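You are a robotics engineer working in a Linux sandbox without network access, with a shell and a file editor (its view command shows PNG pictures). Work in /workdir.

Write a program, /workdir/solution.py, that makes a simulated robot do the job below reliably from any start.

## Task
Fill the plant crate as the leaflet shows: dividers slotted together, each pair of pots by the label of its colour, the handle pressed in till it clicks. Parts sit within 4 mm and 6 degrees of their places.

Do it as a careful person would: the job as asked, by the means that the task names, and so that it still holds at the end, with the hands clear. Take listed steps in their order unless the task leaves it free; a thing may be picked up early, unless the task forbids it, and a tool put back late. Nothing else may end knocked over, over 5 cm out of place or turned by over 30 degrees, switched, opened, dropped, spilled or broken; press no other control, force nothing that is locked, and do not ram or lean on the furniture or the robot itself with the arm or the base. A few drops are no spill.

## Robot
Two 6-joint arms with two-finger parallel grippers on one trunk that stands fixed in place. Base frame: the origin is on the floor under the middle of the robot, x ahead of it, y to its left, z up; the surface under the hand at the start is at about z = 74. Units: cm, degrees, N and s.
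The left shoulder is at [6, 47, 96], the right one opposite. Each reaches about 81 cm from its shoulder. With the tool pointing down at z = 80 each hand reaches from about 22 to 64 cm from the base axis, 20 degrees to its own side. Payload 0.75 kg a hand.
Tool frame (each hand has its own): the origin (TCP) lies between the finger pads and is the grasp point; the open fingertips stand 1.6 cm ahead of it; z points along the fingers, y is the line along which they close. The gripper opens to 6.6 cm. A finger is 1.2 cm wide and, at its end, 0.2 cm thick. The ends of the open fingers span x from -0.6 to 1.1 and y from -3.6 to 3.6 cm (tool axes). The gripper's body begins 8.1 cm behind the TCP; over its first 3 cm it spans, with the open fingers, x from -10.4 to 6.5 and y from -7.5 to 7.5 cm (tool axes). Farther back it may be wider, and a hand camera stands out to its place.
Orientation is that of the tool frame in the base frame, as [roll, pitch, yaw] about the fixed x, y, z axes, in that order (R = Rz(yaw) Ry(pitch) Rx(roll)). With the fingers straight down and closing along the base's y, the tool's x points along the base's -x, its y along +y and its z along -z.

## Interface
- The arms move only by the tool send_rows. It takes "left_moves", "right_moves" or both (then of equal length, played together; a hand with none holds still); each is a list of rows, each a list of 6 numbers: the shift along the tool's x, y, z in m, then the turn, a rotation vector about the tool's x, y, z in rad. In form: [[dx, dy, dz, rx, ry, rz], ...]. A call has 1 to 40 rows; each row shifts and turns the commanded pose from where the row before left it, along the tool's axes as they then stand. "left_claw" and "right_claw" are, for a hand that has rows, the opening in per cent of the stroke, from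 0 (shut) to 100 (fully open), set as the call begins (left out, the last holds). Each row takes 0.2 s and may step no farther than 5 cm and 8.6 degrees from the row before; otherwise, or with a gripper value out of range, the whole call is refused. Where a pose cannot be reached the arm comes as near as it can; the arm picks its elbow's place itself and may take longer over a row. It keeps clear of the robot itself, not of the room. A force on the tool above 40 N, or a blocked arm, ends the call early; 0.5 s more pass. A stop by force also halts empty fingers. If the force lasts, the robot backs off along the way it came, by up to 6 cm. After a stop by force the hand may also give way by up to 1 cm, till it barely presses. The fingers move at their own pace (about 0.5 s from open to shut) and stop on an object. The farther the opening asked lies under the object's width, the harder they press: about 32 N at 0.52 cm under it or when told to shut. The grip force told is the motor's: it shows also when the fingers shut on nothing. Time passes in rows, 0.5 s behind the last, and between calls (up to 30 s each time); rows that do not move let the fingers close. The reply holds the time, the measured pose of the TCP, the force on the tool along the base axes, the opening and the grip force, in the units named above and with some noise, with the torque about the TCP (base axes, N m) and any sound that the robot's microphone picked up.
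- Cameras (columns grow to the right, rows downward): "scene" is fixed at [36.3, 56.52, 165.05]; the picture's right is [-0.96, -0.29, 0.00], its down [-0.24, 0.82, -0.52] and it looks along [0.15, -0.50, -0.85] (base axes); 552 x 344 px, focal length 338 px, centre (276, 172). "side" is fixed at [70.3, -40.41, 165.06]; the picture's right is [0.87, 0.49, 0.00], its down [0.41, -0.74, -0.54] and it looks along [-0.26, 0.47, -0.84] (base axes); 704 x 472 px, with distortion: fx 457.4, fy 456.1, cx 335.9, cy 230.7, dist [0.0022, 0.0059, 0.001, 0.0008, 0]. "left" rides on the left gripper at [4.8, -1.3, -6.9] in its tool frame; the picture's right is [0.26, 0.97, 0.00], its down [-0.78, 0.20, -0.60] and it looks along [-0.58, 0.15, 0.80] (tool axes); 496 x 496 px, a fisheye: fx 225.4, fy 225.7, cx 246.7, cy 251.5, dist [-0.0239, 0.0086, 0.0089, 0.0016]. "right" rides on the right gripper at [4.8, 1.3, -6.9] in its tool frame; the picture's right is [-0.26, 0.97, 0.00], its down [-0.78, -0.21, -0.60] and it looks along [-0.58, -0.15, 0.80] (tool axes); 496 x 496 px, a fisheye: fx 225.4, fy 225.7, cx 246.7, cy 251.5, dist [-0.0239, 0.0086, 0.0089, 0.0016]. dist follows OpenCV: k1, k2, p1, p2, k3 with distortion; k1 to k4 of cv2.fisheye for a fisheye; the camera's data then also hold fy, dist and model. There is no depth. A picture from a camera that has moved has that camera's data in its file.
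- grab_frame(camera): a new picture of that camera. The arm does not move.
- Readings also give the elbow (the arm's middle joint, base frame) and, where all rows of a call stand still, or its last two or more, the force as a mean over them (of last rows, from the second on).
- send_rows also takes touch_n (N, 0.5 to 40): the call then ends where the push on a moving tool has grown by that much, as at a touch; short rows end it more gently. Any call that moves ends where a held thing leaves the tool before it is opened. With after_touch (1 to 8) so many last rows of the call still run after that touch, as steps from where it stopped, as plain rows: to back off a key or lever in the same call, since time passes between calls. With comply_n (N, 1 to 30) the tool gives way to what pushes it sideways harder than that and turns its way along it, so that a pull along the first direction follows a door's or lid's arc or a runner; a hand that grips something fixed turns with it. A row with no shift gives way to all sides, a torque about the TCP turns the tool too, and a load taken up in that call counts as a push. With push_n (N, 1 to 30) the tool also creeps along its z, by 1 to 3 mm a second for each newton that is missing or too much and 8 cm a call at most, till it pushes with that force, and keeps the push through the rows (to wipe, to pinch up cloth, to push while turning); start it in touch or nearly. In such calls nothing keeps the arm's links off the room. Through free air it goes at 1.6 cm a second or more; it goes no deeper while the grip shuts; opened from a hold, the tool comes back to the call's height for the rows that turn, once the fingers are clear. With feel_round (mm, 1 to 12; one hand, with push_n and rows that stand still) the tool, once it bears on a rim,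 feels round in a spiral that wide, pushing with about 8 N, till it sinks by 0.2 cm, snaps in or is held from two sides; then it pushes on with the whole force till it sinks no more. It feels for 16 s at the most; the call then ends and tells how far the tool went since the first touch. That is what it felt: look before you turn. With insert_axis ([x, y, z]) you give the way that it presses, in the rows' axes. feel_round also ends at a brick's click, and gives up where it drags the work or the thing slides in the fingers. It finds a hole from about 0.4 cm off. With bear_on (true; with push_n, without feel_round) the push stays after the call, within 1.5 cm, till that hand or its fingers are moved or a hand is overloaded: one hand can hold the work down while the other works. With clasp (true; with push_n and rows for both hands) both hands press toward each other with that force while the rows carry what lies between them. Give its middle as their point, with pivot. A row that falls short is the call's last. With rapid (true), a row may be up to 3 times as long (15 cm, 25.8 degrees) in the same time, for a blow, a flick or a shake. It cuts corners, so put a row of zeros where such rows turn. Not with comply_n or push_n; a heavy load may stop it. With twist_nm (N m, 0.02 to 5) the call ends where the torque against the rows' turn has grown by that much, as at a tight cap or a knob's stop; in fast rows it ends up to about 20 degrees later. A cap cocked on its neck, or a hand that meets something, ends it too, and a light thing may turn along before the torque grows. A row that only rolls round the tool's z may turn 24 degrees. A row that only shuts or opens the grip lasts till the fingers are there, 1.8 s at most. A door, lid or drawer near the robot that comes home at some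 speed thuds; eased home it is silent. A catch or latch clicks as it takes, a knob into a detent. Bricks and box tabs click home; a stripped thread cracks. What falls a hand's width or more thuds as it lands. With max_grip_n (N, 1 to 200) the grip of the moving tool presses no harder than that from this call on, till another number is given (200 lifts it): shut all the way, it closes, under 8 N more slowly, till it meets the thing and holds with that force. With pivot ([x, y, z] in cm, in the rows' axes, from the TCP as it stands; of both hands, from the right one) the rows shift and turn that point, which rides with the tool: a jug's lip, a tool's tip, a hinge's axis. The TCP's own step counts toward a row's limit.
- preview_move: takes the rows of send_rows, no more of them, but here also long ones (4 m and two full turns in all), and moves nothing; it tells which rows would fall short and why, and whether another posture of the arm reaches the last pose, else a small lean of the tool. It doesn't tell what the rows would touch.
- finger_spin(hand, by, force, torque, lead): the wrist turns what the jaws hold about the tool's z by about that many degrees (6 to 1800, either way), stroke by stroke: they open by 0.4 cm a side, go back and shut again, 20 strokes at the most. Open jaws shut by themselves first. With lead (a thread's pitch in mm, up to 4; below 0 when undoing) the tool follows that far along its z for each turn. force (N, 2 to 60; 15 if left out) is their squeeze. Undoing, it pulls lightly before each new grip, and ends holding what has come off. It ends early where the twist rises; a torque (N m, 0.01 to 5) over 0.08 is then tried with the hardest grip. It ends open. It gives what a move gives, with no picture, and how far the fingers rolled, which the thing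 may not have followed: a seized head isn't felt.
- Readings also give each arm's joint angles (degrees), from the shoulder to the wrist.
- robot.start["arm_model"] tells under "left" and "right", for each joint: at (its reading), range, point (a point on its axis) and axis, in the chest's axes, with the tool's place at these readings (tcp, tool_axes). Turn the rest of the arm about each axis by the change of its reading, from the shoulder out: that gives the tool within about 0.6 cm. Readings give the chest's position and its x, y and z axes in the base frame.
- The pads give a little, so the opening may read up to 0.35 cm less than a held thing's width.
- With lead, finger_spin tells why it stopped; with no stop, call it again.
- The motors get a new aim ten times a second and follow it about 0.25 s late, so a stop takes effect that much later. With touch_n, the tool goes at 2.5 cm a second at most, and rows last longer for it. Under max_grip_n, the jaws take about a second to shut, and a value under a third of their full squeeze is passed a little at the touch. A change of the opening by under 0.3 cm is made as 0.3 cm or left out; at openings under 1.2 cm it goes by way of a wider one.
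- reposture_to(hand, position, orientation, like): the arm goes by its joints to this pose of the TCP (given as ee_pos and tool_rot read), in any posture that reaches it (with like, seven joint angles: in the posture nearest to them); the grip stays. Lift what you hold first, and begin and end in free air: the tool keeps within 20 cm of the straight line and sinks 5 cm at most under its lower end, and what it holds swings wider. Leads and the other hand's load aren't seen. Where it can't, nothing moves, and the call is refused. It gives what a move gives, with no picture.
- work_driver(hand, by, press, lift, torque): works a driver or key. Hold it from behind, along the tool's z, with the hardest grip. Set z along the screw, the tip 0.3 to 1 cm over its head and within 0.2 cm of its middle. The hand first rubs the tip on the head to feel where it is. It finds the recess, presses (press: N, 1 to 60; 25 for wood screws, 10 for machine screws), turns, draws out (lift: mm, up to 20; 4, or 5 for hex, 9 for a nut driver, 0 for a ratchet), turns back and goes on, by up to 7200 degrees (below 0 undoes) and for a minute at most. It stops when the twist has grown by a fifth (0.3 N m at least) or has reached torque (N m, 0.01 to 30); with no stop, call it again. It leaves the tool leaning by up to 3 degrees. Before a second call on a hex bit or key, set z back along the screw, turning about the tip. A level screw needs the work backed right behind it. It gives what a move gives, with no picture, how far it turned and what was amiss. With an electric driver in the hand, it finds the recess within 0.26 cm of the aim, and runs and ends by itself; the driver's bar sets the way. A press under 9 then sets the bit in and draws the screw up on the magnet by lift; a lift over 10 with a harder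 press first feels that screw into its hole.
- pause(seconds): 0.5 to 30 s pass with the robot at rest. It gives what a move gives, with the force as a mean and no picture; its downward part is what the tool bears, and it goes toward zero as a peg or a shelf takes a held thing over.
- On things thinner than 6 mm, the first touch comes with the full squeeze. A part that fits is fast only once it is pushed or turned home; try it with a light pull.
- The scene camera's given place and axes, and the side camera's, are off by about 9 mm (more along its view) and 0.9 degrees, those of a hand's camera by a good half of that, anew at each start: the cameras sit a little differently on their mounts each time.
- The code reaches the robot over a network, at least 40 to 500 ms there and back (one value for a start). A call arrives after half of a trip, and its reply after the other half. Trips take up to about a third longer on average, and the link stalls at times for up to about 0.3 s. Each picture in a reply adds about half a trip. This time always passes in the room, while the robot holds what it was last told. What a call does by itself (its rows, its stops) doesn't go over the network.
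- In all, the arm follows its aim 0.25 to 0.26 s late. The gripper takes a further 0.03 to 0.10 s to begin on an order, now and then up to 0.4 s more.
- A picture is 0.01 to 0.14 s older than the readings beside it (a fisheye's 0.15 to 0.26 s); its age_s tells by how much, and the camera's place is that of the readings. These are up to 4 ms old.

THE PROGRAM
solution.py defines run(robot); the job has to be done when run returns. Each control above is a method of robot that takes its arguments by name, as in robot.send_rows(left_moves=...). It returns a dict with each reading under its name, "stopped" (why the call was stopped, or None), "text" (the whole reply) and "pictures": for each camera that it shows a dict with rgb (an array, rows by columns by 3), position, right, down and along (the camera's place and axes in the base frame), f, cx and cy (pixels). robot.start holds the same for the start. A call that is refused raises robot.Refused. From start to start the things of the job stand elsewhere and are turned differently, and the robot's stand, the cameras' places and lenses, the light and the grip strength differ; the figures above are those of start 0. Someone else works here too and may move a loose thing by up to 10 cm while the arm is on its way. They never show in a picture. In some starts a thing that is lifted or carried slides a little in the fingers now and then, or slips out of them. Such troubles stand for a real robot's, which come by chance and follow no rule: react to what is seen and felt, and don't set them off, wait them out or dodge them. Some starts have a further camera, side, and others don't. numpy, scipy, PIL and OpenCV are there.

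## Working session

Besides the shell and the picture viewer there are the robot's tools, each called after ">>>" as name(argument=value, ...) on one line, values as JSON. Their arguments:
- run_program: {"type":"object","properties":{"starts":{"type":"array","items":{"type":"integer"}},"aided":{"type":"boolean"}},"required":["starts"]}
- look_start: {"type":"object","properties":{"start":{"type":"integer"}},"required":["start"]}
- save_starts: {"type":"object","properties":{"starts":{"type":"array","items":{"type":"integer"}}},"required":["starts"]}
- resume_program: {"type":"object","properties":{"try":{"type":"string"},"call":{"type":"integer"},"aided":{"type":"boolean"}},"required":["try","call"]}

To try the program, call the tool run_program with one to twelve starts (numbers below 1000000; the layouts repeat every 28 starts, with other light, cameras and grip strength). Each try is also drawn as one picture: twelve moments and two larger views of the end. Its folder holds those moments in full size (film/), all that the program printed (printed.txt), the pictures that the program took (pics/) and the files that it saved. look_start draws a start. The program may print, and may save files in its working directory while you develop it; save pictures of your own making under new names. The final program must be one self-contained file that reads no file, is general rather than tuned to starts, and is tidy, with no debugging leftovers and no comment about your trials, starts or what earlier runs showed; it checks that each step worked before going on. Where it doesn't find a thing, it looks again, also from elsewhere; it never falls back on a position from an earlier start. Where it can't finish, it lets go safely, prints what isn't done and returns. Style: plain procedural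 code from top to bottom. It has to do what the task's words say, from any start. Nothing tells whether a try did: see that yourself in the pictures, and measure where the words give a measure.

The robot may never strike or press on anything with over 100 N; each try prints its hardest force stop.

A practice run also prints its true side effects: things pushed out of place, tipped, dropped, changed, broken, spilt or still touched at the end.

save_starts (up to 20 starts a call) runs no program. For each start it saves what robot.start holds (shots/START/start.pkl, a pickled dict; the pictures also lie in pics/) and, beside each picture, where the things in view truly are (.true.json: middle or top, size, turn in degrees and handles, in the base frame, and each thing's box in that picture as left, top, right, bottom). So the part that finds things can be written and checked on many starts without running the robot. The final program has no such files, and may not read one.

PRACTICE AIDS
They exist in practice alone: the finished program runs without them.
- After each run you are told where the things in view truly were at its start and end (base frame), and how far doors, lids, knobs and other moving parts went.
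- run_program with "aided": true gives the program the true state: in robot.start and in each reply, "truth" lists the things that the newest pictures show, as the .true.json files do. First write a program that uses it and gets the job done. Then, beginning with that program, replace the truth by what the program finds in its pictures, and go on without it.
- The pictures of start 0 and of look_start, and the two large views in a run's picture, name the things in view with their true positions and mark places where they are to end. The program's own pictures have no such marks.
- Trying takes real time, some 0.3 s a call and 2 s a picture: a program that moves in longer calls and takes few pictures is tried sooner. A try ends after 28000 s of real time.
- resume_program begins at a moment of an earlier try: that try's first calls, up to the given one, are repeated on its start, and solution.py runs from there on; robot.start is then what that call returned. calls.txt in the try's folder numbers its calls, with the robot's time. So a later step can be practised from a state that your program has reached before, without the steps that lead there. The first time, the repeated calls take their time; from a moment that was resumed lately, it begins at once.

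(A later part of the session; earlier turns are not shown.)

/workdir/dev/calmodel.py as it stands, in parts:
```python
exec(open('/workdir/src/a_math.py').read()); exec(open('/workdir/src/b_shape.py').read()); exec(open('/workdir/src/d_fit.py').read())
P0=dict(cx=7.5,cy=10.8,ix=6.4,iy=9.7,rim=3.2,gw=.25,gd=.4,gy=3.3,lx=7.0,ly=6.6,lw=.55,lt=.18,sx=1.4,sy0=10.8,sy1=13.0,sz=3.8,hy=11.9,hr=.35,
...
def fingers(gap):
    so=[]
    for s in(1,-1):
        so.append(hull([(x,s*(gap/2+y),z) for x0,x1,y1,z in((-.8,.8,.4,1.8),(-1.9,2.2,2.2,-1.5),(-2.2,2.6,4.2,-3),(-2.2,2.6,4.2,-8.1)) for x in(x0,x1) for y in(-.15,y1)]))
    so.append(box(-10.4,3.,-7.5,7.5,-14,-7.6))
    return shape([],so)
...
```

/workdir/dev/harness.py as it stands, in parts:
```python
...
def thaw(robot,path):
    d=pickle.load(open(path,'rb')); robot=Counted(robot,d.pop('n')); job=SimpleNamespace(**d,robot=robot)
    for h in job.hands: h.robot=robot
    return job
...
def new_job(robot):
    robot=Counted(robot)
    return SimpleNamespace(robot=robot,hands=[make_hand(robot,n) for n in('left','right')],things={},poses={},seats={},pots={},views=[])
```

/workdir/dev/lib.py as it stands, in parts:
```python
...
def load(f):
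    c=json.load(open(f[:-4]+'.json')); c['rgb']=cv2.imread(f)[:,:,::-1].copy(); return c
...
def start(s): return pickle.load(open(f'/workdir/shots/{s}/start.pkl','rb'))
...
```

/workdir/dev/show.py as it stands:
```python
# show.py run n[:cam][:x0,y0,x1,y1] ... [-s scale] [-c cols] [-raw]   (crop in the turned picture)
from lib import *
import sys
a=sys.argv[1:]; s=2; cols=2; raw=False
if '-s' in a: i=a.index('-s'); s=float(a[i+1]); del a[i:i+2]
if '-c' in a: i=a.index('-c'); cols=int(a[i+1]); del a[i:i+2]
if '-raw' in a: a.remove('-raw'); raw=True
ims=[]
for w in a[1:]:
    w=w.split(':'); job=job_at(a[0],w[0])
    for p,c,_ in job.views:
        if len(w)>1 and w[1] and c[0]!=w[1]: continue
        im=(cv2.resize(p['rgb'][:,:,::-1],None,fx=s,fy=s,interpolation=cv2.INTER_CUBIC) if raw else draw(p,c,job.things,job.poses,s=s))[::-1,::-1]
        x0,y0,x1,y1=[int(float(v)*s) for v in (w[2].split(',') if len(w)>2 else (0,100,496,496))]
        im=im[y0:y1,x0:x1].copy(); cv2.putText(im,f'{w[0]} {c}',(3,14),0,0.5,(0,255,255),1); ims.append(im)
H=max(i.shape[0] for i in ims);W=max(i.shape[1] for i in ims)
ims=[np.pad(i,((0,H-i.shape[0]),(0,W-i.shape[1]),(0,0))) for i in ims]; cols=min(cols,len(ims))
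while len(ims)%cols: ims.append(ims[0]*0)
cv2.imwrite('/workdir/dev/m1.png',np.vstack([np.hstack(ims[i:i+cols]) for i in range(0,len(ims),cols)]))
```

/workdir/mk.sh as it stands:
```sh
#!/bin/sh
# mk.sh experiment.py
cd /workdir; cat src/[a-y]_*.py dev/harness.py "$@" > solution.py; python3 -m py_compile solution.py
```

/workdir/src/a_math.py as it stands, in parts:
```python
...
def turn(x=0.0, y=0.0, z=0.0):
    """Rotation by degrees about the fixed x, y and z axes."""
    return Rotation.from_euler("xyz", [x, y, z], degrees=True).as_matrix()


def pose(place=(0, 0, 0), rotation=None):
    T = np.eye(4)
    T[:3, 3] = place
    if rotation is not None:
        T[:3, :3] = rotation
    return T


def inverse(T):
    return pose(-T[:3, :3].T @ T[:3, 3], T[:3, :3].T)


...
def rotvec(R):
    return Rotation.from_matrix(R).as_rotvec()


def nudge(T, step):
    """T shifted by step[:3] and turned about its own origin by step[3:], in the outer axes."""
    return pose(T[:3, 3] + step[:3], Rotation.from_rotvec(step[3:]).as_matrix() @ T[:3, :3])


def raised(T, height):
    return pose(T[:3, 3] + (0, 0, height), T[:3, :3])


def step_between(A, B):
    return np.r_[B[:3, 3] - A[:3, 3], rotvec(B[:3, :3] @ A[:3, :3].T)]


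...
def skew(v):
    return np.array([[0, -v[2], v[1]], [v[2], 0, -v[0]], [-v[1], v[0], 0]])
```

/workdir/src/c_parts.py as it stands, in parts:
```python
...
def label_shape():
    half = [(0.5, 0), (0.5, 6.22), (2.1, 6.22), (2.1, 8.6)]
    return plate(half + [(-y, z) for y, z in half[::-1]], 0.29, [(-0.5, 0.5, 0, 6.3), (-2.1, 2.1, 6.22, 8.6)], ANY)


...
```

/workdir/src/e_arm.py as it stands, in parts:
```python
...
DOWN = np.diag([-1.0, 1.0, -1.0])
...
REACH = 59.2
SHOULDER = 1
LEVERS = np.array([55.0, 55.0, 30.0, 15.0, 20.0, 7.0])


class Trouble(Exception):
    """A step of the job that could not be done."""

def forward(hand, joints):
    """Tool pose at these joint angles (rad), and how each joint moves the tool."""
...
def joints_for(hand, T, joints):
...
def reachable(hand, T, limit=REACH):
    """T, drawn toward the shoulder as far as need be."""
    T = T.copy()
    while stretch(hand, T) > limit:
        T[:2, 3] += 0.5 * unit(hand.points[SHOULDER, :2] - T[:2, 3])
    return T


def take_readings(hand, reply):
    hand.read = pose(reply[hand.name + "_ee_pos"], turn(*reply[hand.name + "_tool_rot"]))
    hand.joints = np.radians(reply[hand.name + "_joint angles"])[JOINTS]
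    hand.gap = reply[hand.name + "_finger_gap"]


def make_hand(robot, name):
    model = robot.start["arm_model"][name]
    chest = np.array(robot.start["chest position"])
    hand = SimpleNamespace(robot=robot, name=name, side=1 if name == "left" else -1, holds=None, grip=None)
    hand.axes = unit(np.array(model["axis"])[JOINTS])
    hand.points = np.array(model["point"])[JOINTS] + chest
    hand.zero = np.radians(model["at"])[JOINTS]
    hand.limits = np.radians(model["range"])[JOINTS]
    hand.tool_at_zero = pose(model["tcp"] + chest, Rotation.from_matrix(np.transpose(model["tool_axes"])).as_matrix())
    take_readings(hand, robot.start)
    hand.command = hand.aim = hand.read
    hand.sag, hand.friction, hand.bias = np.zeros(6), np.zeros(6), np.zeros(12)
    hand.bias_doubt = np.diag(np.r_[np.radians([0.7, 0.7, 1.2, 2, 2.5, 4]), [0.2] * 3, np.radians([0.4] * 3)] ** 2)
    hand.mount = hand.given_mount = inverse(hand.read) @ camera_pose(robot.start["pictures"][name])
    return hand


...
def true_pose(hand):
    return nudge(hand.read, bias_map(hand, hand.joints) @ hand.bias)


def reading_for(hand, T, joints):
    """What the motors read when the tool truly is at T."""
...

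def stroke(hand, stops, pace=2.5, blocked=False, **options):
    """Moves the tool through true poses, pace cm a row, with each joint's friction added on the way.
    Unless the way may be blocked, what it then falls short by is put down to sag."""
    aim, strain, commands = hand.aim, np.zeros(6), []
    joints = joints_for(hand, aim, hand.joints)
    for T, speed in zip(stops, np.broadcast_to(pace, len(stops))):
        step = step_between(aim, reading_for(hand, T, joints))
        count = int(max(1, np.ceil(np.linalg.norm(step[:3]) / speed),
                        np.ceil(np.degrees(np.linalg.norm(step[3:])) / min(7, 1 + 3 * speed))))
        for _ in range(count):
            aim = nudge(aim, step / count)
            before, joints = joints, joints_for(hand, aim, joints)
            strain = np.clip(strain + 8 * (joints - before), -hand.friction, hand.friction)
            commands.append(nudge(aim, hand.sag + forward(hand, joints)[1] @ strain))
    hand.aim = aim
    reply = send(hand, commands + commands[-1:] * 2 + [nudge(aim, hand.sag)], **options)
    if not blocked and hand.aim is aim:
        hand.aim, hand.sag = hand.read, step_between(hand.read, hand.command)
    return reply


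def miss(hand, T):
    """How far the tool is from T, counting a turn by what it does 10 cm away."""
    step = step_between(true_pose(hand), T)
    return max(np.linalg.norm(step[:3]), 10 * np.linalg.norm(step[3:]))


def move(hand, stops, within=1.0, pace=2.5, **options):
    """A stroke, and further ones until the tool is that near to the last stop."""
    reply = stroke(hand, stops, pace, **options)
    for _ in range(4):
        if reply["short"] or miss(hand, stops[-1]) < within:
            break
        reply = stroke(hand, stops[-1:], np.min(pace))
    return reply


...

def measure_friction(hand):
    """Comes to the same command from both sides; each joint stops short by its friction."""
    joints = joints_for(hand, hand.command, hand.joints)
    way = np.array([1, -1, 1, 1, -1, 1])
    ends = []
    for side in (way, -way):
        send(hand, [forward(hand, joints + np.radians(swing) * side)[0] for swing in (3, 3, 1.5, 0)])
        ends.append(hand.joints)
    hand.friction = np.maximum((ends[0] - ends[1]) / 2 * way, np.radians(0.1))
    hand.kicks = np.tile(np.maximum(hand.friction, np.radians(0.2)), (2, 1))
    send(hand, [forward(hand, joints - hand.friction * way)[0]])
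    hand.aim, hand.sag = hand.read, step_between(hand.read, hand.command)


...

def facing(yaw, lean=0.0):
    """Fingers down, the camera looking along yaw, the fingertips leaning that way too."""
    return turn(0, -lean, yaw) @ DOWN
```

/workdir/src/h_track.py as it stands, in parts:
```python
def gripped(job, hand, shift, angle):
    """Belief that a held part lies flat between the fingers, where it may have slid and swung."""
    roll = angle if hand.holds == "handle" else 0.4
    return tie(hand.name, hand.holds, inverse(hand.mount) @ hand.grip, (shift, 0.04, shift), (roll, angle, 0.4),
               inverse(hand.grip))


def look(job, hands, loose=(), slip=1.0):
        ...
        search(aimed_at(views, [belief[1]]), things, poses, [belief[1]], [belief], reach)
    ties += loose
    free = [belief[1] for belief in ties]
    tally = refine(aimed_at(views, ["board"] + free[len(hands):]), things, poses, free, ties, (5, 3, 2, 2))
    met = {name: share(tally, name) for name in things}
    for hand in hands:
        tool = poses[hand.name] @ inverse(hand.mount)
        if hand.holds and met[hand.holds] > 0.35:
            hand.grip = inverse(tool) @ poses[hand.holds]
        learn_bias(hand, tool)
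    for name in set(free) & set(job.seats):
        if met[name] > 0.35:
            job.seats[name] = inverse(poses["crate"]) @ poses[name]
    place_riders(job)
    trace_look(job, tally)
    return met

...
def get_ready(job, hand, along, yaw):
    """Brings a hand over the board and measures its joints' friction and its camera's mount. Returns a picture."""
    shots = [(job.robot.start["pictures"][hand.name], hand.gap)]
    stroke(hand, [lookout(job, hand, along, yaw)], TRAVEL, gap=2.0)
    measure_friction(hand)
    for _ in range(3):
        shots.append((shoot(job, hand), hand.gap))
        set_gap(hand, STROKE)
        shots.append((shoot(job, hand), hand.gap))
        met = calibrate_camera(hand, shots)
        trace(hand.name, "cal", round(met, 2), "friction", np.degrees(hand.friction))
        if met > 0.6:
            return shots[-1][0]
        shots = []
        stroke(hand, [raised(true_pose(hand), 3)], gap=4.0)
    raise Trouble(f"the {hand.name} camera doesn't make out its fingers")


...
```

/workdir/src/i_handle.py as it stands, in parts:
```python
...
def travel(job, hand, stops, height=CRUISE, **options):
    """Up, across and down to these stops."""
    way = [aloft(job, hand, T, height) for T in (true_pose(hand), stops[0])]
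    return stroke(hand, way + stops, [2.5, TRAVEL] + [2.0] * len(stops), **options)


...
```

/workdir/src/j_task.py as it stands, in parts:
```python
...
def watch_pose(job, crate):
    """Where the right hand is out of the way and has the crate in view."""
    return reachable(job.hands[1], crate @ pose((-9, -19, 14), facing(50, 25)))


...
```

View /workdir/dev/m1.png

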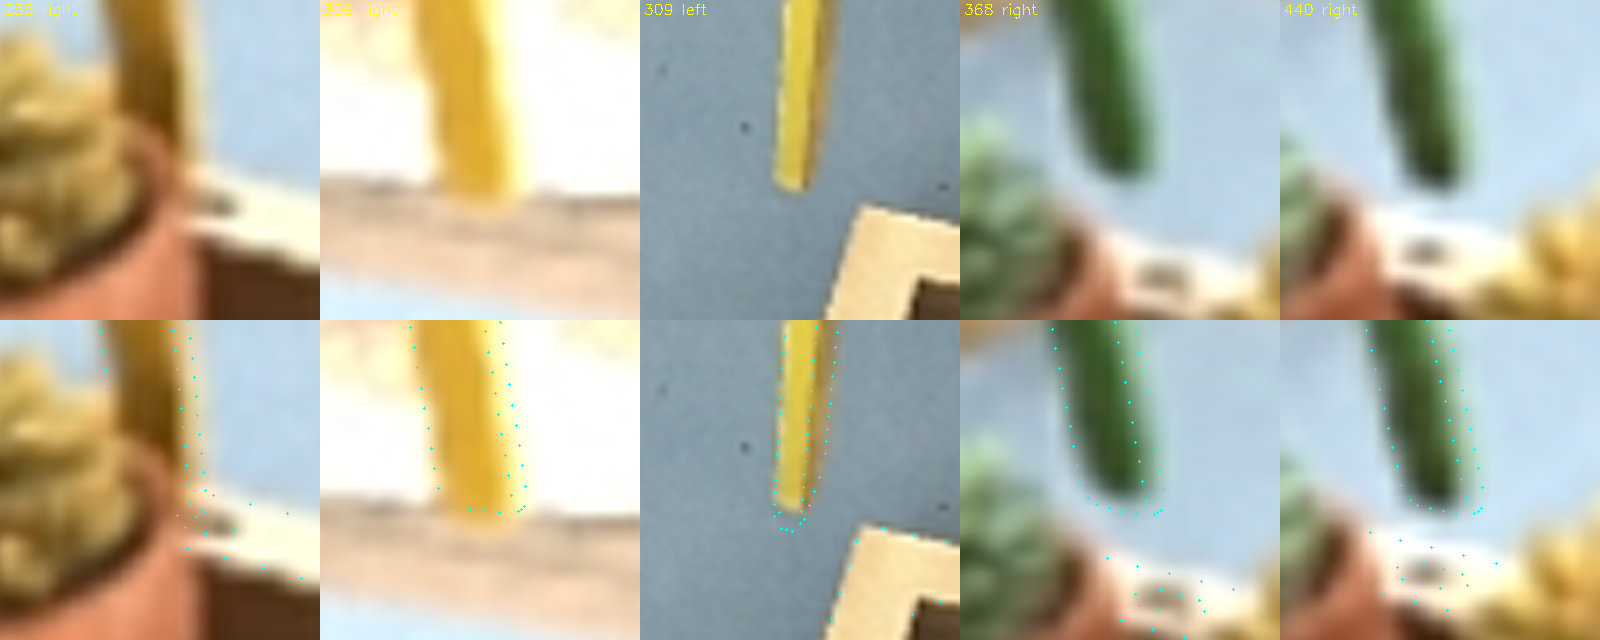

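```bash
cd /workdir; cat > dev/x9.py <<'EOF'
LOG=[]
_send=send
def send(hand,commands,gap=None,**o):
    r=_send(hand,commands,gap,**o)
    LOG.append((hand.joints.copy(),hand.command.copy(),hand.read.copy(),r[hand.name+'_contact_force'],r[hand.name+'_ft_torque'],r.get(hand.name+'_mean force'),forward(hand,hand.joints)[1],hand.sag.copy(),TAG[0]))
    return r
TAG=['']
def ring(hand,T):
    aim=reading_for(hand,T,hand.joints); J=forward(hand,hand.joints)[1]; rest=nudge(aim,hand.sag)
    swings=[hand.friction*(0.6+0.9*left)+0.25*left/LEVERS for left in np.linspace(1,0,10)]
    TAG[0]='ring'
    send(hand,[nudge(rest,J@(swing*(1,1,-1,1,1,1))*(-1)**k) for k,swing in enumerate(swings)]+[rest]); TAG[0]=''
    hand.aim,hand.sag=hand.read,step_between(hand.read,hand.command)
def run(robot):
    job=thaw(robot,'/workdir/runs/019_start21/look_244.pkl'); L,R=job.hands
    C=job.poses['crate']; B=job.poses['board']
    Ts=[C@pose((7,-6.6,15),facing(-90,25)),C@pose((0,0,15),facing(-90,10)),B@pose((-3,28,14),facing(-90,10)),B@pose((13,28,21),turn(y=-15)@facing(-90,0)),B@pose((-11,36,16),facing(-90,16)),C@pose((0,0,20),turn(y=-10)@facing(-90,0))]
    travel(job,R,[watch_pose(job,C)])
    def e(T): return (step_between(T,true_pose(L))*MM).round(1)
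    for T in Ts:
        T=reachable(L,T,REACH-1); s=L.sag; stroke(L,[T],3.0); L.sag=s; a=e(T); ring(L,T); b=e(T); ring(L,T); c=e(T); J=forward(L,L.joints)[1]
        print('arrive',a[:3],'ring',b[:3],c[:3],'sagJ',np.degrees(np.linalg.solve(J,L.sag)))
        for d in (-3,-1):
            s=L.sag; U=raised(T,d); TAG[0]='stroke'; stroke(L,[U],0.7,True); print('   down',d,e(U)[:3],'J',np.degrees(np.linalg.solve(J,step_between(U,true_pose(L)))))
            stroke(L,[T],0.7,True); ring(L,T); print('   back',e(T)[:3])
        rest=L.command; TAG[0]='probe'
        for k in range(4):
            w=np.random.default_rng(k//2).choice([-1,1],6)*(-1)**k
            send(L,[nudge(rest,J@(w*(L.friction+0.004)))]*2)
        ring(L,T)
    pickle.dump(LOG,open('log.pkl','wb'))
EOF
./mk.sh dev/x9.py
```

```text
(no output)
```

>>> resume_program(try="019_start21", call=244, aided=true)

```text
start 21: the program ran to its end; ended at 542 s after 85 calls; force stops 0; side effects: none; picture: runs/023_start21/film.png
truly, at the start (base frame, cm): short divider middle [39.5, 28.3, 76.8], turned -90.0 degrees; short divider middle [43.5, 28.3, 76.8], turned -90.0 degrees; long divider middle [47.5, 28.3, 76.8], turned -90.0 degrees; potted purple pup middle [47.2, -37.5, 78.3], turned -51.0 degrees; potted purple pup middle [28.7, -30.5, 78.3], turned 93.0 degrees; purple label middle [31.5, 20.8, 79.8], turned -90.0 degrees; potted green pup middle [28.6, -2.1, 78.3], turned -116.0 degrees; potted green pup middle [57.4, -31.8, 78.3], turned -50.0 degrees; green label middle [31.5, 35.8, 79.8], turned -90.0 degrees; potted yellow pup middle [39.4, -32.3, 78.3], turned -118.0 degrees; potted yellow pup middle [30.6, -9.4, 78.3], turned 113.0 degrees; yellow label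 middle [31.5, 28.3, 79.8], turned -90.0 degrees; crate handle middle [55.3, 28.3, 82.4], turned -90.0 degrees; blue potting board middle [42.5, -0.2, 76.1], turned -90.0 degrees; plant crate middle [47.0, -0.2, 77.1], turned -90.0 degrees
truly, at the end (base frame, cm): short divider middle [38.1, -2.2, 77.1], turned 0.0 degrees; short divider middle [38.1, 4.4, 77.1], turned 0.0 degrees; long divider middle [38.1, 1.1, 77.1], turned -90.0 degrees; potted purple pup middle [41.4, 7.7, 78.9], turned -7.0 degrees; potted purple pup middle [34.8, 7.8, 78.9], turned 119.0 degrees; purple label middle [31.5, 20.8, 79.8], turned -90.0 degrees; potted green pup middle [34.9, 1.4, 78.9], turned -120.0 degrees; potted green pup middle [41.3, 1.3, 78.9], turned -11.0 degrees; green label middle [31.5, 35.8, 79.8], turned -90.0 degrees; potted yellow pup middle [34.7, -5.2, 78.9], turned -86.0 degrees; potted yellow pup middle [41.4, -5.2, 78.9], turned 106.0 degrees; yellow label middle [31.5, 28.3, 79.8], turned -90.0 degrees; crate handle middle [55.7, 28.2, 82.3], turned -90.0 degrees; plant crate middle [38.0, 1.2, 77.1], turned -90.0 degrees; blue potting board middle [42.5, -0.2, 76.1], turned -90.0 degrees; crate leaflet middle [76.0, -1.7, 87.3], turned -83.0 degrees
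arrive [-0.2 -0.6 -5.7] ring [ 0.6 -0.1 -7.6] [-0.7 -0.6 -8.1] sagJ [-0.1  -1.62  0.39  0.2  -0.26 -0.11]
   down -3 [1.  1.7 2.2] J [-0.15 -0.56  0.67 -0.05 -0.26  0.04]
   back [0.7 0.4 3.2]
   down -1 [-2.1 -0.8  4.3] J [ 0.24 -0.84  0.84 -0.12 -0.39 -0.03]
   back [ 1.2 -0.9  7.1]
arrive [-1.9  0.2 -5.8] ring [-0.7  1.1 -6.1] [-0.3 -0.6 -3.2] sagJ [-0.06 -1.3  -0.15  0.02 -0.03  0.14]
   down -3 [ 1.5 -0.4 10.6] J [-0.04 -0.92 -0.33 -0.16  0.37  0.02]
   back [ 0.4 -0.4  2. ]
   down -1 [1.6 0.4 5. ] J [-0.23 -0.46 -0.08  0.22  0.07 -0.27]
   back [ 0.6 -0.9  1.5]
arrive [-1.4  0.1  4.1] ring [-1.1 -0.2  4.5] [-0.5 -0.2  0.5] sagJ [ 0.05  0.02 -0.12 -0.57 -0.13  0.47]
   down -3 [-0.5  1.6 -1.5] J [-0.16  0.04  0.25 -0.05 -0.13 -0.04]
   back [-0.   0.8 -1.9]
   down -1 [-1.2 -0.3  0.5] J [ 0.02 -0.27  0.32  0.24 -0.18 -0.11]
   back [ 0.3 -0.3 -0.3]
arrive [ 0.2  2.3 -4.1] ring [ 0.  -0.9 -6.1] [-0.3  0.7 -5.1] sagJ [ 0.05 -0.99 -0.09 -0.4  -0.2   0.27]
   down -3 [-1.6 -1.6  5.2] J [ 0.22 -0.65  0.13  0.02  0.12  0.38]
   back [-0.7 -0.3  1.6]
   down -1 [0.7 0.1 2.9] J [ 0.02 -0.2  -0.17 -0.17  0.05  0.39]
   back [0.  0.5 1.2]
arrive [-0.8  0.1  5.2] ring [-0.3 -0.7  4.4] [0.2 0.4 1.2] sagJ [ 0.23  0.14 -0.09 -0.66 -0.3   0.77]
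   down -3 [-1.3 -0.  -1.3] J [ 0.07  0.12  0.17 -0.02 -0.    0.29]
   back [-1.8 -0.2 -0.9]
   down -1 [-0.2  0.6 -1.5] J [-0.13  0.2   0.13  0.06 -0.15 -0.09]
   back [1.2 0.7 0.5]
arrive [-1.1 -0.5 -5.6] ring [ 0.2  0.6 -8.3] [-0.4 -0.4 -7.3] sagJ [-0.27 -1.52  0.09  0.18 -0.25 -0.2 ]
   down -3 [1.4 1.3 4.1] J [-0.14 -0.74  0.6  -0.14 -0.45  0.25]
   back [0.4 1.  1.8]
   down -1 [-1.5 -0.4  6.6] J [ 0.11 -0.63 -0.11  0.1   0.3   0.07]
   back [ 0.7 -1.   8.5]
```

```bash
cd /workdir; cat runs/023_start21/printed.txt | cut -c1-170; cat > dev/an3.py <<'EOF'
from lib import *
import sys
L=pickle.load(open(sys.argv[1],'rb'))
D=[];Tq=[]
for q,c,r,f,t,mf,J,sag,tag in L:
    D.append(np.linalg.solve(J,step_between(r,c))); Jm=J.copy(); Jm[:3]/=100; Tq.append(Jm.T@np.r_[f,t])
D=np.array(D);Tq=np.array(Tq)
for j in range(6):
    p=np.polyfit(D[:,j],Tq[:,j],1); print(j,p,'resid',np.std(Tq[:,j]-np.polyval(p,D[:,j])).round(3),'sd',np.degrees(D[:,j].std()).round(2))
EOF
cd dev; python3 an3.py ../runs/023_start21/log.pkl
```

```text
arrive [-0.2 -0.6 -5.7] ring [ 0.6 -0.1 -7.6] [-0.7 -0.6 -8.1] sagJ [-0.1  -1.62  0.39  0.2  -0.26 -0.11]
   down -3 [1.  1.7 2.2] J [-0.15 -0.56  0.67 -0.05 -0.26  0.04]
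   back [0.7 0.4 3.2]
   down -1 [-2.1 -0.8  4.3] J [ 0.24 -0.84  0.84 -0.12 -0.39 -0.03]
   back [ 1.2 -0.9  7.1]
arrive [-1.9  0.2 -5.8] ring [-0.7  1.1 -6.1] [-0.3 -0.6 -3.2] sagJ [-0.06 -1.3  -0.15  0.02 -0.03  0.14]
   down -3 [ 1.5 -0.4 10.6] J [-0.04 -0.92 -0.33 -0.16  0.37  0.02]
   back [ 0.4 -0.4  2. ]
   down -1 [1.6 0.4 5. ] J [-0.23 -0.46 -0.08  0.22  0.07 -0.27]
   back [ 0.6 -0.9  1.5]
arrive [-1.4  0.1  4.1] ring [-1.1 -0.2  4.5] [-0.5 -0.2  0.5] sagJ [ 0.05  0.02 -0.12 -0.57 -0.13  0.47]
   down -3 [-0.5  1.6 -1.5] J [-0.16  0.04  0.25 -0.05 -0.13 -0.04]
   back [-0.   0.8 -1.9]
   down -1 [-1.2 -0.3  0.5] J [ 0.02 -0.27  0.32  0.24 -0.18 -0.11]
   back [ 0.3 -0.3 -0.3]
arrive [ 0.2  2.3 -4.1] ring [ 0.  -0.9 -6.1] [-0.3  0.7 -5.1] sagJ [ 0.05 -0.99 -0.09 -0.4  -0.2   0.27]
   down -3 [-1.6 -1.6  5.2] J [ 0.22 -0.65  0.13  0.02  0.12  0.38]
   back [-0.7 -0.3  1.6]
   down -1 [0.7 0.1 2.9] J [ 0.02 -0.2  -0.17 -0.17  0.05  0.39]
   back [0.  0.5 1.2]
arrive [-0.8  0.1  5.2] ring [-0.3 -0.7  4.4] [0.2 0.4 1.2] sagJ [ 0.23  0.14 -0.09 -0.66 -0.3   0.77]
   down -3 [-1.3 -0.  -1.3] J [ 0.07  0.12  0.17 -0.02 -0.    0.29]
   back [-1.8 -0.2 -0.9]
   down -1 [-0.2  0.6 -1.5] J [-0.13  0.2   0.13  0.06 -0.15 -0.09]
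   back [1.2 0.7 0.5]
arrive [-1.1 -0.5 -5.6] ring [ 0.2  0.6 -8.3] [-0.4 -0.4 -7.3] sagJ [-0.27 -1.52  0.09  0.18 -0.25 -0.2 ]
   down -3 [1.4 1.3 4.1] J [-0.14 -0.74  0.6  -0.14 -0.45  0.25]
   back [0.4 1.  1.8]
   down -1 [-1.5 -0.4  6.6] J [ 0.11 -0.63 -0.11  0.1   0.3   0.07]
   back [ 0.7 -1.   8.5]
0 [-22.24  -0.05] resid 0.454 sd 0.18
1 [-61.58  -0.42] resid 1.585 sd 0.71
2 [-58.01  -0.8 ] resid 2.402 sd 0.34
3 [ 1.61 -0.01] resid 0.167 sd 0.39
4 [-94.3   -1.02] resid 1.489 sd 0.24
5 [-1.3  0. ] resid 0.03 sd 0.34
```

```bash
cd /workdir; cat > dev/x9.py <<'EOF'
def run(robot):
    job=new_job(robot); rng=np.random.default_rng(int(abs(robot.start['left_ee_pos'][0])*100)); LOG=[]
    for hand in job.hands:
        hand.friction=np.radians([0.2,1,0.4,0.2,0.3,0.2])
        for k in range(14):
            r=[30,52,40,58,45,35,55][k%7]; az=np.radians(rng.uniform(-50,-5))*hand.side
            lean=rng.uniform(0,40); 
            R_=facing(-90,lean) if hand.side>0 else facing(np.degrees(az),lean)
            wrist=hand.points[1]*(1,1,0)+(r*np.cos(az),r*np.sin(az),0)
            T=pose(wrist*(1,1,0)+R_[:,2]*20*(1,1,0)+(0,0,rng.uniform(93,96)),R_); T=reachable(hand,T,REACH-0.5)
            if T[0,3]>64: T[0,3]=64
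            stroke(hand,[T],4.0,True)
            q=joints_for(hand,hand.command,hand.joints); way=np.array([1,-1,1,1,-1,1])*rng.choice([-1,1],6); ends=[]
            for side in (way,-way,way,-way):
                send(hand,[forward(hand,q+np.radians(s)*side*(1,1.4,1,1,1,1))[0] for s in (3,3,2.2,1.5,0.7,0)]); 
                ends.append(np.linalg.solve(forward(hand,hand.joints)[1],step_between(hand.read,hand.command)))
            e=np.array(ends); f=-(e[0::2]-e[1::2])/2*way; s=(e[0::2]+e[1::2])/2
            LOG.append((hand.name,hand.joints.copy(),hand.read.copy(),f,s,hand.axes,hand.points,hand.zero,hand.tool_at_zero))
        stroke(hand,[pose((28,hand.side*36,104),facing(0,0))],4.0,True)
    pickle.dump(LOG,open('log.pkl','wb'))
EOF
./mk.sh dev/x9.py
```

```text
(no output)
```

>>> run_program(starts=[21,0,3], aided=true)

```text
start 21: the program ran to its end; ended at 291 s after 142 calls; force stops 0; side effects: none; picture: runs/024_start21/film.png
truly, at the start (base frame, cm): short divider middle [39.5, 28.3, 76.8], turned -90.0 degrees; short divider middle [43.5, 28.3, 76.8], turned -90.0 degrees; long divider middle [47.5, 28.3, 76.8], turned -90.0 degrees; potted purple pup middle [47.2, -37.5, 78.3], turned -51.0 degrees; potted purple pup middle [28.7, -30.5, 78.3], turned 93.0 degrees; purple label middle [31.5, 20.8, 79.8], turned -90.0 degrees; potted green pup middle [28.6, -2.1, 78.3], turned -116.0 degrees; potted green pup middle [57.4, -31.8, 78.3], turned -50.0 degrees; green label middle [31.5, 35.8, 79.8], turned -90.0 degrees; potted yellow pup middle [39.4, -32.3, 78.3], turned -118.0 degrees; potted yellow pup middle [30.6, -9.4, 78.3], turned 113.0 degrees; yellow label middle [31.5, 28.3, 79.8], turned -90.0 degrees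; crate handle middle [55.3, 28.3, 82.4], turned -90.0 degrees; blue potting board middle [42.5, -0.2, 76.1], turned -90.0 degrees; plant crate middle [47.0, -0.2, 77.1], turned -90.0 degrees
truly, at the end (base frame, cm): short divider middle [39.5, 28.3, 76.8], turned -90.0 degrees; short divider middle [43.5, 28.3, 76.8], turned -90.0 degrees; long divider middle [47.5, 28.3, 76.8], turned -90.0 degrees; potted purple pup middle [47.2, -37.5, 78.3], turned -51.0 degrees; potted purple pup middle [28.7, -30.5, 78.3], turned 93.0 degrees; purple label middle [31.5, 20.8, 79.8], turned -90.0 degrees; potted green pup middle [28.6, -2.1, 78.3], turned -116.0 degrees; potted green pup middle [57.4, -31.8, 78.3], turned -50.0 degrees; green label middle [31.5, 35.8, 79.8], turned -90.0 degrees; potted yellow pup middle [39.4, -32.3, 78.3], turned -118.0 degrees; potted yellow pup middle [30.6, -9.4, 78.3], turned 113.0 degrees; yellow label middle [31.5, 28.3, 79.8], turned -90.0 degrees; crate handle middle [55.3, 28.3, 82.4], turned -90.0 degrees

start 0: the program ran to its end; ended at 329 s after 142 calls; force stops 0; side effects: none; picture: runs/024_start0/film.png
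truly, at the start (base frame, cm): short divider middle [44.5, 33.3, 76.8], turned -90.0 degrees; short divider middle [48.5, 33.3, 76.8], turned -90.0 degrees; long divider middle [52.5, 33.3, 76.8], turned -90.0 degrees; potted purple pup middle [58.3, -21.3, 78.3], turned 169.0 degrees; potted purple pup middle [38.8, -33.4, 78.3], turned -112.0 degrees; purple label middle [36.5, 25.8, 79.8], turned -90.0 degrees; potted green pup middle [35.6, 2.8, 78.3], turned 161.0 degrees; potted green pup middle [52.1, -30.1, 78.3], turned -109.0 degrees; green label middle [36.5, 40.8, 79.8], turned -90.0 degrees; potted yellow pup middle [34.3, -11.2, 78.3], turned -84.0 degrees; potted yellow pup middle [48.0, -14.1, 78.3], turned 111.0 degrees; yellow label middle [36.5, 33.3, 79.8], turned -90.0 degrees; crate handle middle [60.3, 33.3, 82.4], turned -90.0 degrees; blue potting board middle [47.5, 4.8, 76.1], turned -90.0 degrees; plant crate middle [52.0, 4.8, 77.1], turned -90.0 degrees
truly, at the end (base frame, cm): short divider middle [44.5, 33.3, 76.8], turned -90.0 degrees; short divider middle [48.5, 33.3, 76.8], turned -90.0 degrees; long divider middle [52.5, 33.3, 76.8], turned -90.0 degrees; potted purple pup middle [58.3, -21.3, 78.3], turned 169.0 degrees; potted purple pup middle [38.8, -33.4, 78.3], turned -112.0 degrees; purple label middle [36.5, 25.8, 79.8], turned -90.0 degrees; potted green pup middle [35.6, 2.8, 78.3], turned 161.0 degrees; potted green pup middle [52.1, -30.1, 78.3], turned -109.0 degrees; green label middle [36.5, 40.8, 79.8], turned -90.0 degrees; potted yellow pup middle [34.3, -11.2, 78.3], turned -84.0 degrees; potted yellow pup middle [48.0, -14.1, 78.3], turned 111.0 degrees; yellow label middle [36.5, 33.3, 79.8], turned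 -90.0 degrees; crate handle middle [60.3, 33.3, 82.4], turned -90.0 degrees

start 3: the program ran to its end; ended at 298 s after 142 calls; force stops 0; side effects: none; picture: runs/024_start3/film.png
truly, at the start (base frame, cm): short divider middle [49.5, 28.3, 76.8], turned -90.0 degrees; short divider middle [53.5, 28.3, 76.8], turned -90.0 degrees; long divider middle [57.5, 28.3, 76.8], turned -90.0 degrees; potted purple pup middle [56.5, -28.7, 78.3], turned -90.0 degrees; potted purple pup middle [62.9, -42.1, 78.3], turned -112.0 degrees; purple label middle [41.5, 20.8, 79.8], turned -90.0 degrees; potted green pup middle [51.1, -38.3, 78.3], turned -12.0 degrees; potted green pup middle [64.3, -29.1, 78.3], turned -67.0 degrees; green label middle [41.5, 35.8, 79.8], turned -90.0 degrees; potted yellow pup middle [41.5, -32.5, 78.3], turned 58.0 degrees; potted yellow pup middle [40.2, -20.9, 78.3], turned -131.0 degrees; yellow label middle [41.5, 28.3, 79.8], turned -90.0 degrees; crate handle middle [65.3, 28.3, 82.4], turned -90.0 degrees; blue potting board middle [52.5, -0.2, 76.1], turned -90.0 degrees; plant crate middle [57.0, -0.2, 77.1], turned -90.0 degrees
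truly, at the end (base frame, cm): short divider middle [49.5, 28.3, 76.8], turned -90.0 degrees; short divider middle [53.5, 28.3, 76.8], turned -90.0 degrees; long divider middle [57.5, 28.3, 76.8], turned -90.0 degrees; potted purple pup middle [56.5, -28.7, 78.3], turned -90.0 degrees; potted purple pup middle [62.9, -42.1, 78.3], turned -112.0 degrees; purple label middle [41.5, 20.8, 79.8], turned -90.0 degrees; potted green pup middle [51.1, -38.3, 78.3], turned -12.0 degrees; potted green pup middle [64.3, -29.1, 78.3], turned -67.0 degrees; green label middle [41.5, 35.8, 79.8], turned -90.0 degrees; potted yellow pup middle [41.5, -32.5, 78.3], turned 58.0 degrees; potted yellow pup middle [40.2, -20.9, 78.3], turned -131.0 degrees; yellow label middle [41.5, 28.3, 79.8], turned -90.0 degrees; crate handle middle [65.2, 28.3, 82.3], turned -90.0 degrees
```

```bash
cd /workdir; cat > dev/an3.py <<'EOF'
from lib import *
import sys
for f in sorted(glob.glob('/workdir/runs/024*/log.pkl')):
  L=pickle.load(open(f,'rb'))
  for nm in('left','right'):
    rows=[]
    for name,q,T,fr,s,axes,points,zero,t0 in L:
        if name!=nm: continue
        h=SimpleNamespace(axes=axes,points=points,zero=zero,tool_at_zero=t0); J=forward(h,q)[1]
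        rows.append((np.abs(J[2]),np.degrees(fr),np.degrees(s),(J[2]-np.cross(J[3:].T,T[:3,2]*10)[:,2])))
    lev=np.array([r[3] for r in rows]); F=np.array([r[1] for r in rows]); S=np.array([r[2] for r in rows])
    print(f[-16:-8],nm)
    for j in range(6):
        x=np.abs(lev[:,j]); y=F[:,:,j].mean(1); z=S[:,:,j].mean(1)
        p=np.polyfit(x,y,1) if x.std()>1 else np.array([0,y.mean()]); ps=np.polyfit(lev[:,j],z,1) if x.std()>1 else np.array([0,z.mean()])
        print(f'  J{j} lever {x.min():.0f}..{x.max():.0f} f={p[1]:.2f}+{p[0]:.4f}x res {np.std(y-np.polyval(p,x)):.2f} rep {np.std(F[:,0,j]-F[:,1,j])/1.4:.2f} | sag={ps[1]:.2f}+{ps[0]:.4f}x res {np.std(z-np.polyval(ps,lev[:,j])):.2f} mean {z.mean():.2f}')
EOF
cd dev; python3 an3.py
```

```text
4_start0 left
  J0 lever 0..0 f=0.18+0.0000x res 0.04 rep 0.07 | sag=0.13+0.0000x res 0.10 mean 0.13
  J1 lever 31..59 f=0.38+0.0173x res 0.09 rep 0.09 | sag=1.17+0.0379x res 0.13 mean -0.59
  J2 lever 28..34 f=0.74+-0.0088x res 0.11 rep 0.13 | sag=-2.92+-0.0920x res 0.14 mean -0.15
  J3 lever 0..6 f=0.18+0.0115x res 0.08 rep 0.10 | sag=-0.36+0.0223x res 0.19 mean -0.30
  J4 lever 0..3 f=0.31+0.0000x res 0.08 rep 0.11 | sag=-0.18+0.0000x res 0.16 mean -0.18
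  J5 lever 0..0 f=0.22+0.0000x res 0.11 rep 0.09 | sag=0.24+0.0000x res 0.25 mean 0.24
4_start0 right
  J0 lever 0..0 f=0.20+0.0000x res 0.06 rep 0.05 | sag=0.12+0.0000x res 0.13 mean 0.12
  J1 lever 30..60 f=0.19+0.0220x res 0.10 rep 0.09 | sag=1.13+0.0367x res 0.20 mean -0.58
  J2 lever 27..35 f=0.17+0.0103x res 0.21 rep 0.14 | sag=-0.92+-0.0262x res 0.27 mean -0.11
  J3 lever 0..0 f=0.23+0.0000x res 0.09 rep 0.07 | sag=-0.79+0.0000x res 0.23 mean -0.79
  J4 lever 0..6 f=0.25+-0.0158x res 0.15 rep 0.11 | sag=-0.13+0.0168x res 0.17 mean -0.17
  J5 lever 0..0 f=0.20+0.0000x res 0.10 rep 0.09 | sag=0.37+0.0000x res 0.29 mean 0.37
_start21 left
  J0 lever 0..0 f=0.18+0.0000x res 0.05 rep 0.04 | sag=0.10+0.0000x res 0.08 mean 0.10
  J1 lever 31..61 f=0.23+0.0191x res 0.05 rep 0.07 | sag=1.72+0.0505x res 0.16 mean -0.63
  J2 lever 28..34 f=0.13+0.0106x res 0.12 rep 0.13 | sag=-5.12+-0.1845x res 0.41 mean 0.42
  J3 lever 0..5 f=0.25+-0.0130x res 0.06 rep 0.10 | sag=-0.18+-0.0212x res 0.33 mean -0.24
  J4 lever 0..4 f=0.33+-0.0491x res 0.08 rep 0.11 | sag=-0.37+0.0800x res 0.25 mean -0.45
  J5 lever 0..0 f=0.19+0.0000x res 0.08 rep 0.11 | sag=0.03+0.0000x res 0.22 mean 0.03
_start21 right
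  J0 lever 0..0 f=0.17+0.0000x res 0.04 rep 0.06 | sag=-0.02+0.0000x res 0.10 mean -0.02
  J1 lever 34..60 f=0.15+0.0204x res 0.07 rep 0.13 | sag=1.26+0.0397x res 0.09 mean -0.63
  J2 lever 29..35 f=0.62+-0.0062x res 0.14 rep 0.21 | sag=-1.70+-0.0553x res 0.23 mean 0.05
  J3 lever 0..0 f=0.21+0.0000x res 0.07 rep 0.14 | sag=-0.38+0.0000x res 0.27 mean -0.38
  J4 lever 0..6 f=0.31+-0.0051x res 0.12 rep 0.16 | sag=-0.06+0.0369x res 0.18 mean -0.17
  J5 lever 0..0 f=0.19+0.0000x res 0.09 rep 0.19 | sag=0.09+0.0000x res 0.17 mean 0.09
4_start3 left
  J0 lever 0..0 f=0.20+0.0000x res 0.03 rep 0.04 | sag=0.13+0.0000x res 0.08 mean 0.13
  J1 lever 31..58 f=0.30+0.0178x res 0.08 rep 0.08 | sag=1.00+0.0336x res 0.13 mean -0.55
  J2 lever 27..33 f=0.16+0.0103x res 0.09 rep 0.11 | sag=-2.71+-0.0903x res 0.18 mean -0.01
  J3 lever 1..6 f=0.14+0.0162x res 0.06 rep 0.07 | sag=-0.70+0.0093x res 0.20 mean -0.67
  J4 lever 0..3 f=0.27+0.0000x res 0.10 rep 0.11 | sag=-0.24+0.0000x res 0.17 mean -0.24
  J5 lever 0..0 f=0.18+0.0000x res 0.10 rep 0.11 | sag=0.28+0.0000x res 0.27 mean 0.28
4_start3 right
  J0 lever 0..0 f=0.20+0.0000x res 0.05 rep 0.05 | sag=0.12+0.0000x res 0.04 mean 0.12
  J1 lever 31..59 f=0.30+0.0169x res 0.05 rep 0.11 | sag=1.42+0.0451x res 0.13 mean -0.72
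  J2 lever 29..35 f=0.12+0.0115x res 0.13 rep 0.21 | sag=-1.62+-0.0591x res 0.27 mean 0.23
  J3 lever 0..0 f=0.15+0.0000x res 0.11 rep 0.16 | sag=-0.76+0.0000x res 0.39 mean -0.76
  J4 lever 0..6 f=0.22+0.0069x res 0.11 rep 0.18 | sag=-0.31+0.0157x res 0.19 mean -0.36
  J5 lever 0..0 f=0.23+0.0000x res 0.14 rep 0.18 | sag=0.43+0.0000x res 0.42 mean 0.43
```

```bash
cd /workdir; cat > dev/an4.py <<'EOF'
from lib import *
from scipy.optimize import least_squares
sets=[]
for f in sorted(glob.glob('/workdir/runs/024*/log.pkl')):
  L=pickle.load(open(f,'rb')); st=start(int(f.split('start')[1].split('/')[0]))
  for nm in('left','right'):
    rows=[]; T0=pose(st[nm+'_ee_pos'],turn(*st[nm+'_tool_rot']))
    for name,q,T,fr,s,axes,points,zero,t0 in L:
        if name!=nm: continue
        h=SimpleNamespace(axes=axes,points=points,zero=zero,tool_at_zero=t0); J=forward(h,q)[1]
        lev=-(J[2]-np.cross(J[3:].T,T[:3,2]*10)[:,2])
        M=np.eye(6); M[:3,3:]=-skew(T[:3,3]-T0[:3,3])
        rows.append((lev,np.degrees(s.mean(0)),np.linalg.solve(J,M),np.degrees(fr.mean(0)),q))
    sets.append((nm,rows,T0)); print(nm,st[nm+'_tool_rot'])
n=len(sets)
def res(p):
    out=[]
    for k,(nm,rows,T0) in enumerate(sets):
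        e=p[6*k:6*k+6]
        for lev,s,A,fr,q in rows:
            out.append((s+np.degrees(A@e)-p[6*n:6*n+6]*lev-p[6*n+6:]*(0,1,1,0,0,0))/np.array([.05,.1,.12,.1,.1,.1]))
    return np.r_[np.ravel(out),p[6*n:]*1e-3]
r=least_squares(res,np.zeros(6*n+12)); p=r.x
print('slope',p[6*n:6*n+6].round(4).tolist(),'const',p[6*n+6:]); print('rms',(r.fun[:-12].reshape(-1,6)*np.array([.05,.1,.12,.1,.1,.1])).std(0))
for k,(nm,rows,T0) in enumerate(sets): print(nm,p[6*k:6*k+6]*MM, np.degrees(rotvec(DOWN@T0[:3,:3].T)))
lev=np.array([x[0] for _,rows,_ in sets for x in rows]); F=np.array([x[3] for _,rows,_ in sets for x in rows])
print(np.polyfit(lev[:,1],F[:,1],1).round(4).tolist(),F.mean(0),lev.mean(0))
EOF
cd dev; python3 an4.py
```

```text
left [179.6, -0.4, -180.0]
right [-179.4, -0.2, -180.0]
left [179.5, -0.4, -180.0]
right [-179.5, -0.3, -179.9]
left [179.4, -0.3, -180.0]
right [-179.5, -0.5, -180.0]
slope [-0.0, -0.0326, -0.0015, -0.0551, -0.0262, 4.487] const [ 0.    0.35 -0.36  0.    0.    0.  ]
rms [0.07 0.09 0.15 0.1  0.13 0.14]
left [-0.79  1.55  5.22 -0.79 -0.53 -0.01] [-0.4 -0.4  0. ]
right [-0.66 -0.51  8.2   0.94 -0.55  0.08] [ 0.6 -0.2 -0. ]
left [ 1.2  -1.02  8.8  -0.93 -0.7   0.11] [-0.5 -0.4  0. ]
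right [-0.74 -0.06  6.14  0.73 -0.59 -0.05] [ 0.5 -0.3 -0.1]
left [-0.42  0.33  9.42 -1.11 -0.51  0.03] [-0.6 -0.3  0. ]
right [-0.01 -0.81  7.03  0.86 -0.43  0.09] [ 0.5 -0.5 -0. ]
[0.0188, 0.2642] [0.19 1.14 0.47 0.2  0.27 0.2 ] [ 0.   46.8  30.65 -1.58  1.89 -0.  ]
```

```bash
cd /workdir; cp -r src src_v1; python3 - <<'EOF'
import re
s=open('src/e_arm.py').read()
s=s.replace('''LEVERS = np.array([55.0, 55.0, 30.0, 15.0, 20.0, 7.0])
''','''LEVERS = np.array([55.0, 55.0, 30.0, 15.0, 20.0, 7.0])
# For each joint: a fixed part, and a part for each cm of the level distance to the hand's weight.
SAG = np.radians([[0, 0.35, -0.4, 0, 0, 0], [0, -0.0326, 0, -0.055, -0.026, 0]])
FRICTION = np.radians([[0.19, 0.26, 0.47, 0.2, 0.27, 0.2], [0, 0.0188, 0, 0, 0, 0]])
''')
s=s.replace('''def take_readings(hand, reply):''','''def command_for(hand, aim, joints, strain=0.0):
    """The command that keeps the tool at the aim, against this share (-1 to 1) of each joint's friction."""
    T, J = forward(hand, joints)
    levers = np.cross(J[3:].T, 10 * T[:3, 2])[:, 2] - J[2]
    fixed, loaded = SAG + strain * FRICTION
    return nudge(aim, J @ (fixed + loaded * levers + hand.trim))


def take_readings(hand, reply):''')
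s=s.replace('''    hand.command = hand.aim = hand.read
    hand.sag, hand.friction, hand.bias = np.zeros(6), np.zeros(6), np.zeros(12)
''','''    hand.trim, hand.bias = np.zeros(6), np.zeros(12)
    hand.aim, hand.command = hand.read, command_for(hand, hand.read, hand.joints)
''')
a=s.index('def stroke(');b=s.index('def miss(')
s=s[:a]+'''def paces(length, pace, easing):
    """The shares of a way that its rows end at; when easing, the last ones get shorter."""
    left = [0.0]
    while left[-1] < length or len(left) < 2:
        left.append(left[-1] + (min(pace, 0.3 + left[-1]) if easing else pace))
    return 1 - np.array(left[-2::-1]) / left[-1]


def stroke(hand, stops, pace=2.5, blocked=False, **options):
    """Moves the tool through true poses, pace cm a row, with each joint's friction added on the way.
    Unless the way may be blocked, what it then falls short by trims the sag."""
    aim, strain, commands = hand.aim, np.zeros(6), []
    joints = joints_for(hand, aim, hand.joints)
    for k, (T, speed) in enumerate(zip(stops, np.broadcast_to(pace, len(stops)))):
        start, step = aim, step_between(aim, reading_for(hand, T, joints))
        length = max(np.linalg.norm(step[:3]), np.degrees(np.linalg.norm(step[3:])) * speed / min(7, 1 + 3 * speed))
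        for part in paces(length, speed, k == len(stops) - 1):
            aim = nudge(start, step * part)
            before, joints = joints, joints_for(hand, aim, joints)
            strain = np.clip(strain + (joints - before) * LEVERS / 0.06, -1, 1)
            commands.append(command_for(hand, aim, joints, strain))
    hand.aim = aim
    reply = send(hand, commands + commands[-1:] * 2 + [command_for(hand, aim, joints)], **options)
    if not blocked and not reply["short"]:
        lag = np.linalg.lstsq(forward(hand, joints)[1], step_between(hand.read, aim), rcond=1e-3)[0]
        hand.trim = np.clip(hand.trim + 0.35 * np.clip(lag, -0.008, 0.008) * (np.abs(strain) == 1), -0.012, 0.012)
        hand.aim = hand.read
    return reply


'''+s[b:]
s=s.replace('for _ in range(4):\n        if reply["short"]','for _ in range(3):\n        if reply["short"]')
a=s.index('def measure_friction(');b=s.index('def facing(')
s=s[:a]+s[b:]
open('src/e_arm.py','w').write(s)
s=open('src/a_math.py').read()
s=s.replace('''def step_between(''','''def backed(T, distance):
    """A tool pose drawn back along its fingers."""
    return T @ pose((0, 0, -distance))


def step_between(''')
open('src/a_math.py','w').write(s)
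s=open('src/c_parts.py').read()
s=s.replace("half = [(0.5, 0), (0.5, 6.22)","half = [(0.23, 0), (0.5, 0.55), (0.5, 6.22)").replace("[(-0.5, 0.5, 0, 6.3),","[(-0.5, 0.5, 0.55, 6.3),")
open('src/c_parts.py','w').write(s)
s=open('src/h_track.py').read()
s=s.replace("    measure_friction(hand)\n","").replace(', "friction", np.degrees(hand.friction))',')').replace("Brings a hand over the board and measures its joints' friction and its camera's mount.","Brings a hand over the board and finds how its camera sits on it.")
s=s.replace('''def gripped(job''','''def flat_grip(hand, grip):
    """A held part's pose in the tool, rid of what the flat pads rule out; only the round handle can roll."""
    off = step_between(np.eye(4), inverse(hand.grasp) @ inverse(grip))
    return inverse(hand.grasp @ nudge(np.eye(4), off * (1, 0, 1, 0, 1, 0)))


def gripped(job''')
s=s.replace("hand.grip = inverse(tool) @ poses[hand.holds]","hand.grip = flat_grip(hand, inverse(tool) @ poses[hand.holds])")
open('src/h_track.py','w').write(s)
EOF
grep -n "def run" -A12 dev/x8.py | head -5; ls runs/019_start3/*.pkl | tail -12 | tr '\n' ' '; grep -n -i "handl" runs/019_start3/printed.txt | cut -c1-200 | tail -5
```

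```text
1:def run(robot):
2-    lab=abs(robot.start['time']-0)>200
3-    job=thaw(robot,'/workdir/runs/019_start21/look_253.pkl' if lab else '/workdir/runs/019_start0/look_060.pkl'); L,R=job.hands
4-    if lab: mouth,corner,alpha,start=pose((6.97,-6.6,RIM)),np.array([-0.145,0.5,0]),10,np.array([0.25,-0.25])
5-    else: mouth,corner,alpha,start=raised(short_seat(-3.3),RIM-FLOOR),np.array([0.2,6.7,0]),1.0,np.array([0.3,-0.09])*(-1,1)
runs/019_start3/look_411.pkl runs/019_start3/look_413.pkl runs/019_start3/look_415.pkl runs/019_start3/look_420.pkl runs/019_start3/look_422.pkl runs/019_start3/look_427.pkl runs/019_start3/look_430.pkl runs/019_start3/look_432.pkl runs/019_start3/look_436.pkl runs/019_start3/look_438.pkl runs/019_start3/look_444.pkl runs/019_start3/look_448.pkl 244:  look 422 l:board 130/191 l:handl 143/172
247:  look 427 l:board 91/129 l:handl 85/105
250:  look 432 l:board 103/192 l:handl 40/113 r:board 168/210 r:crate 120/139 r:handl 126/178
252:  look 436 l:board 66/180 l:crate 119/146 l:handl 8/136
254:  look 438 l:board 74/151 l:crate 121/191 l:handl 13/132
```

```bash
cd /workdir/dev; python3 show.py 019_3 422:l 427:l 432:l 432:r -s 1.5 -c 2
```

```text
(no output)
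```

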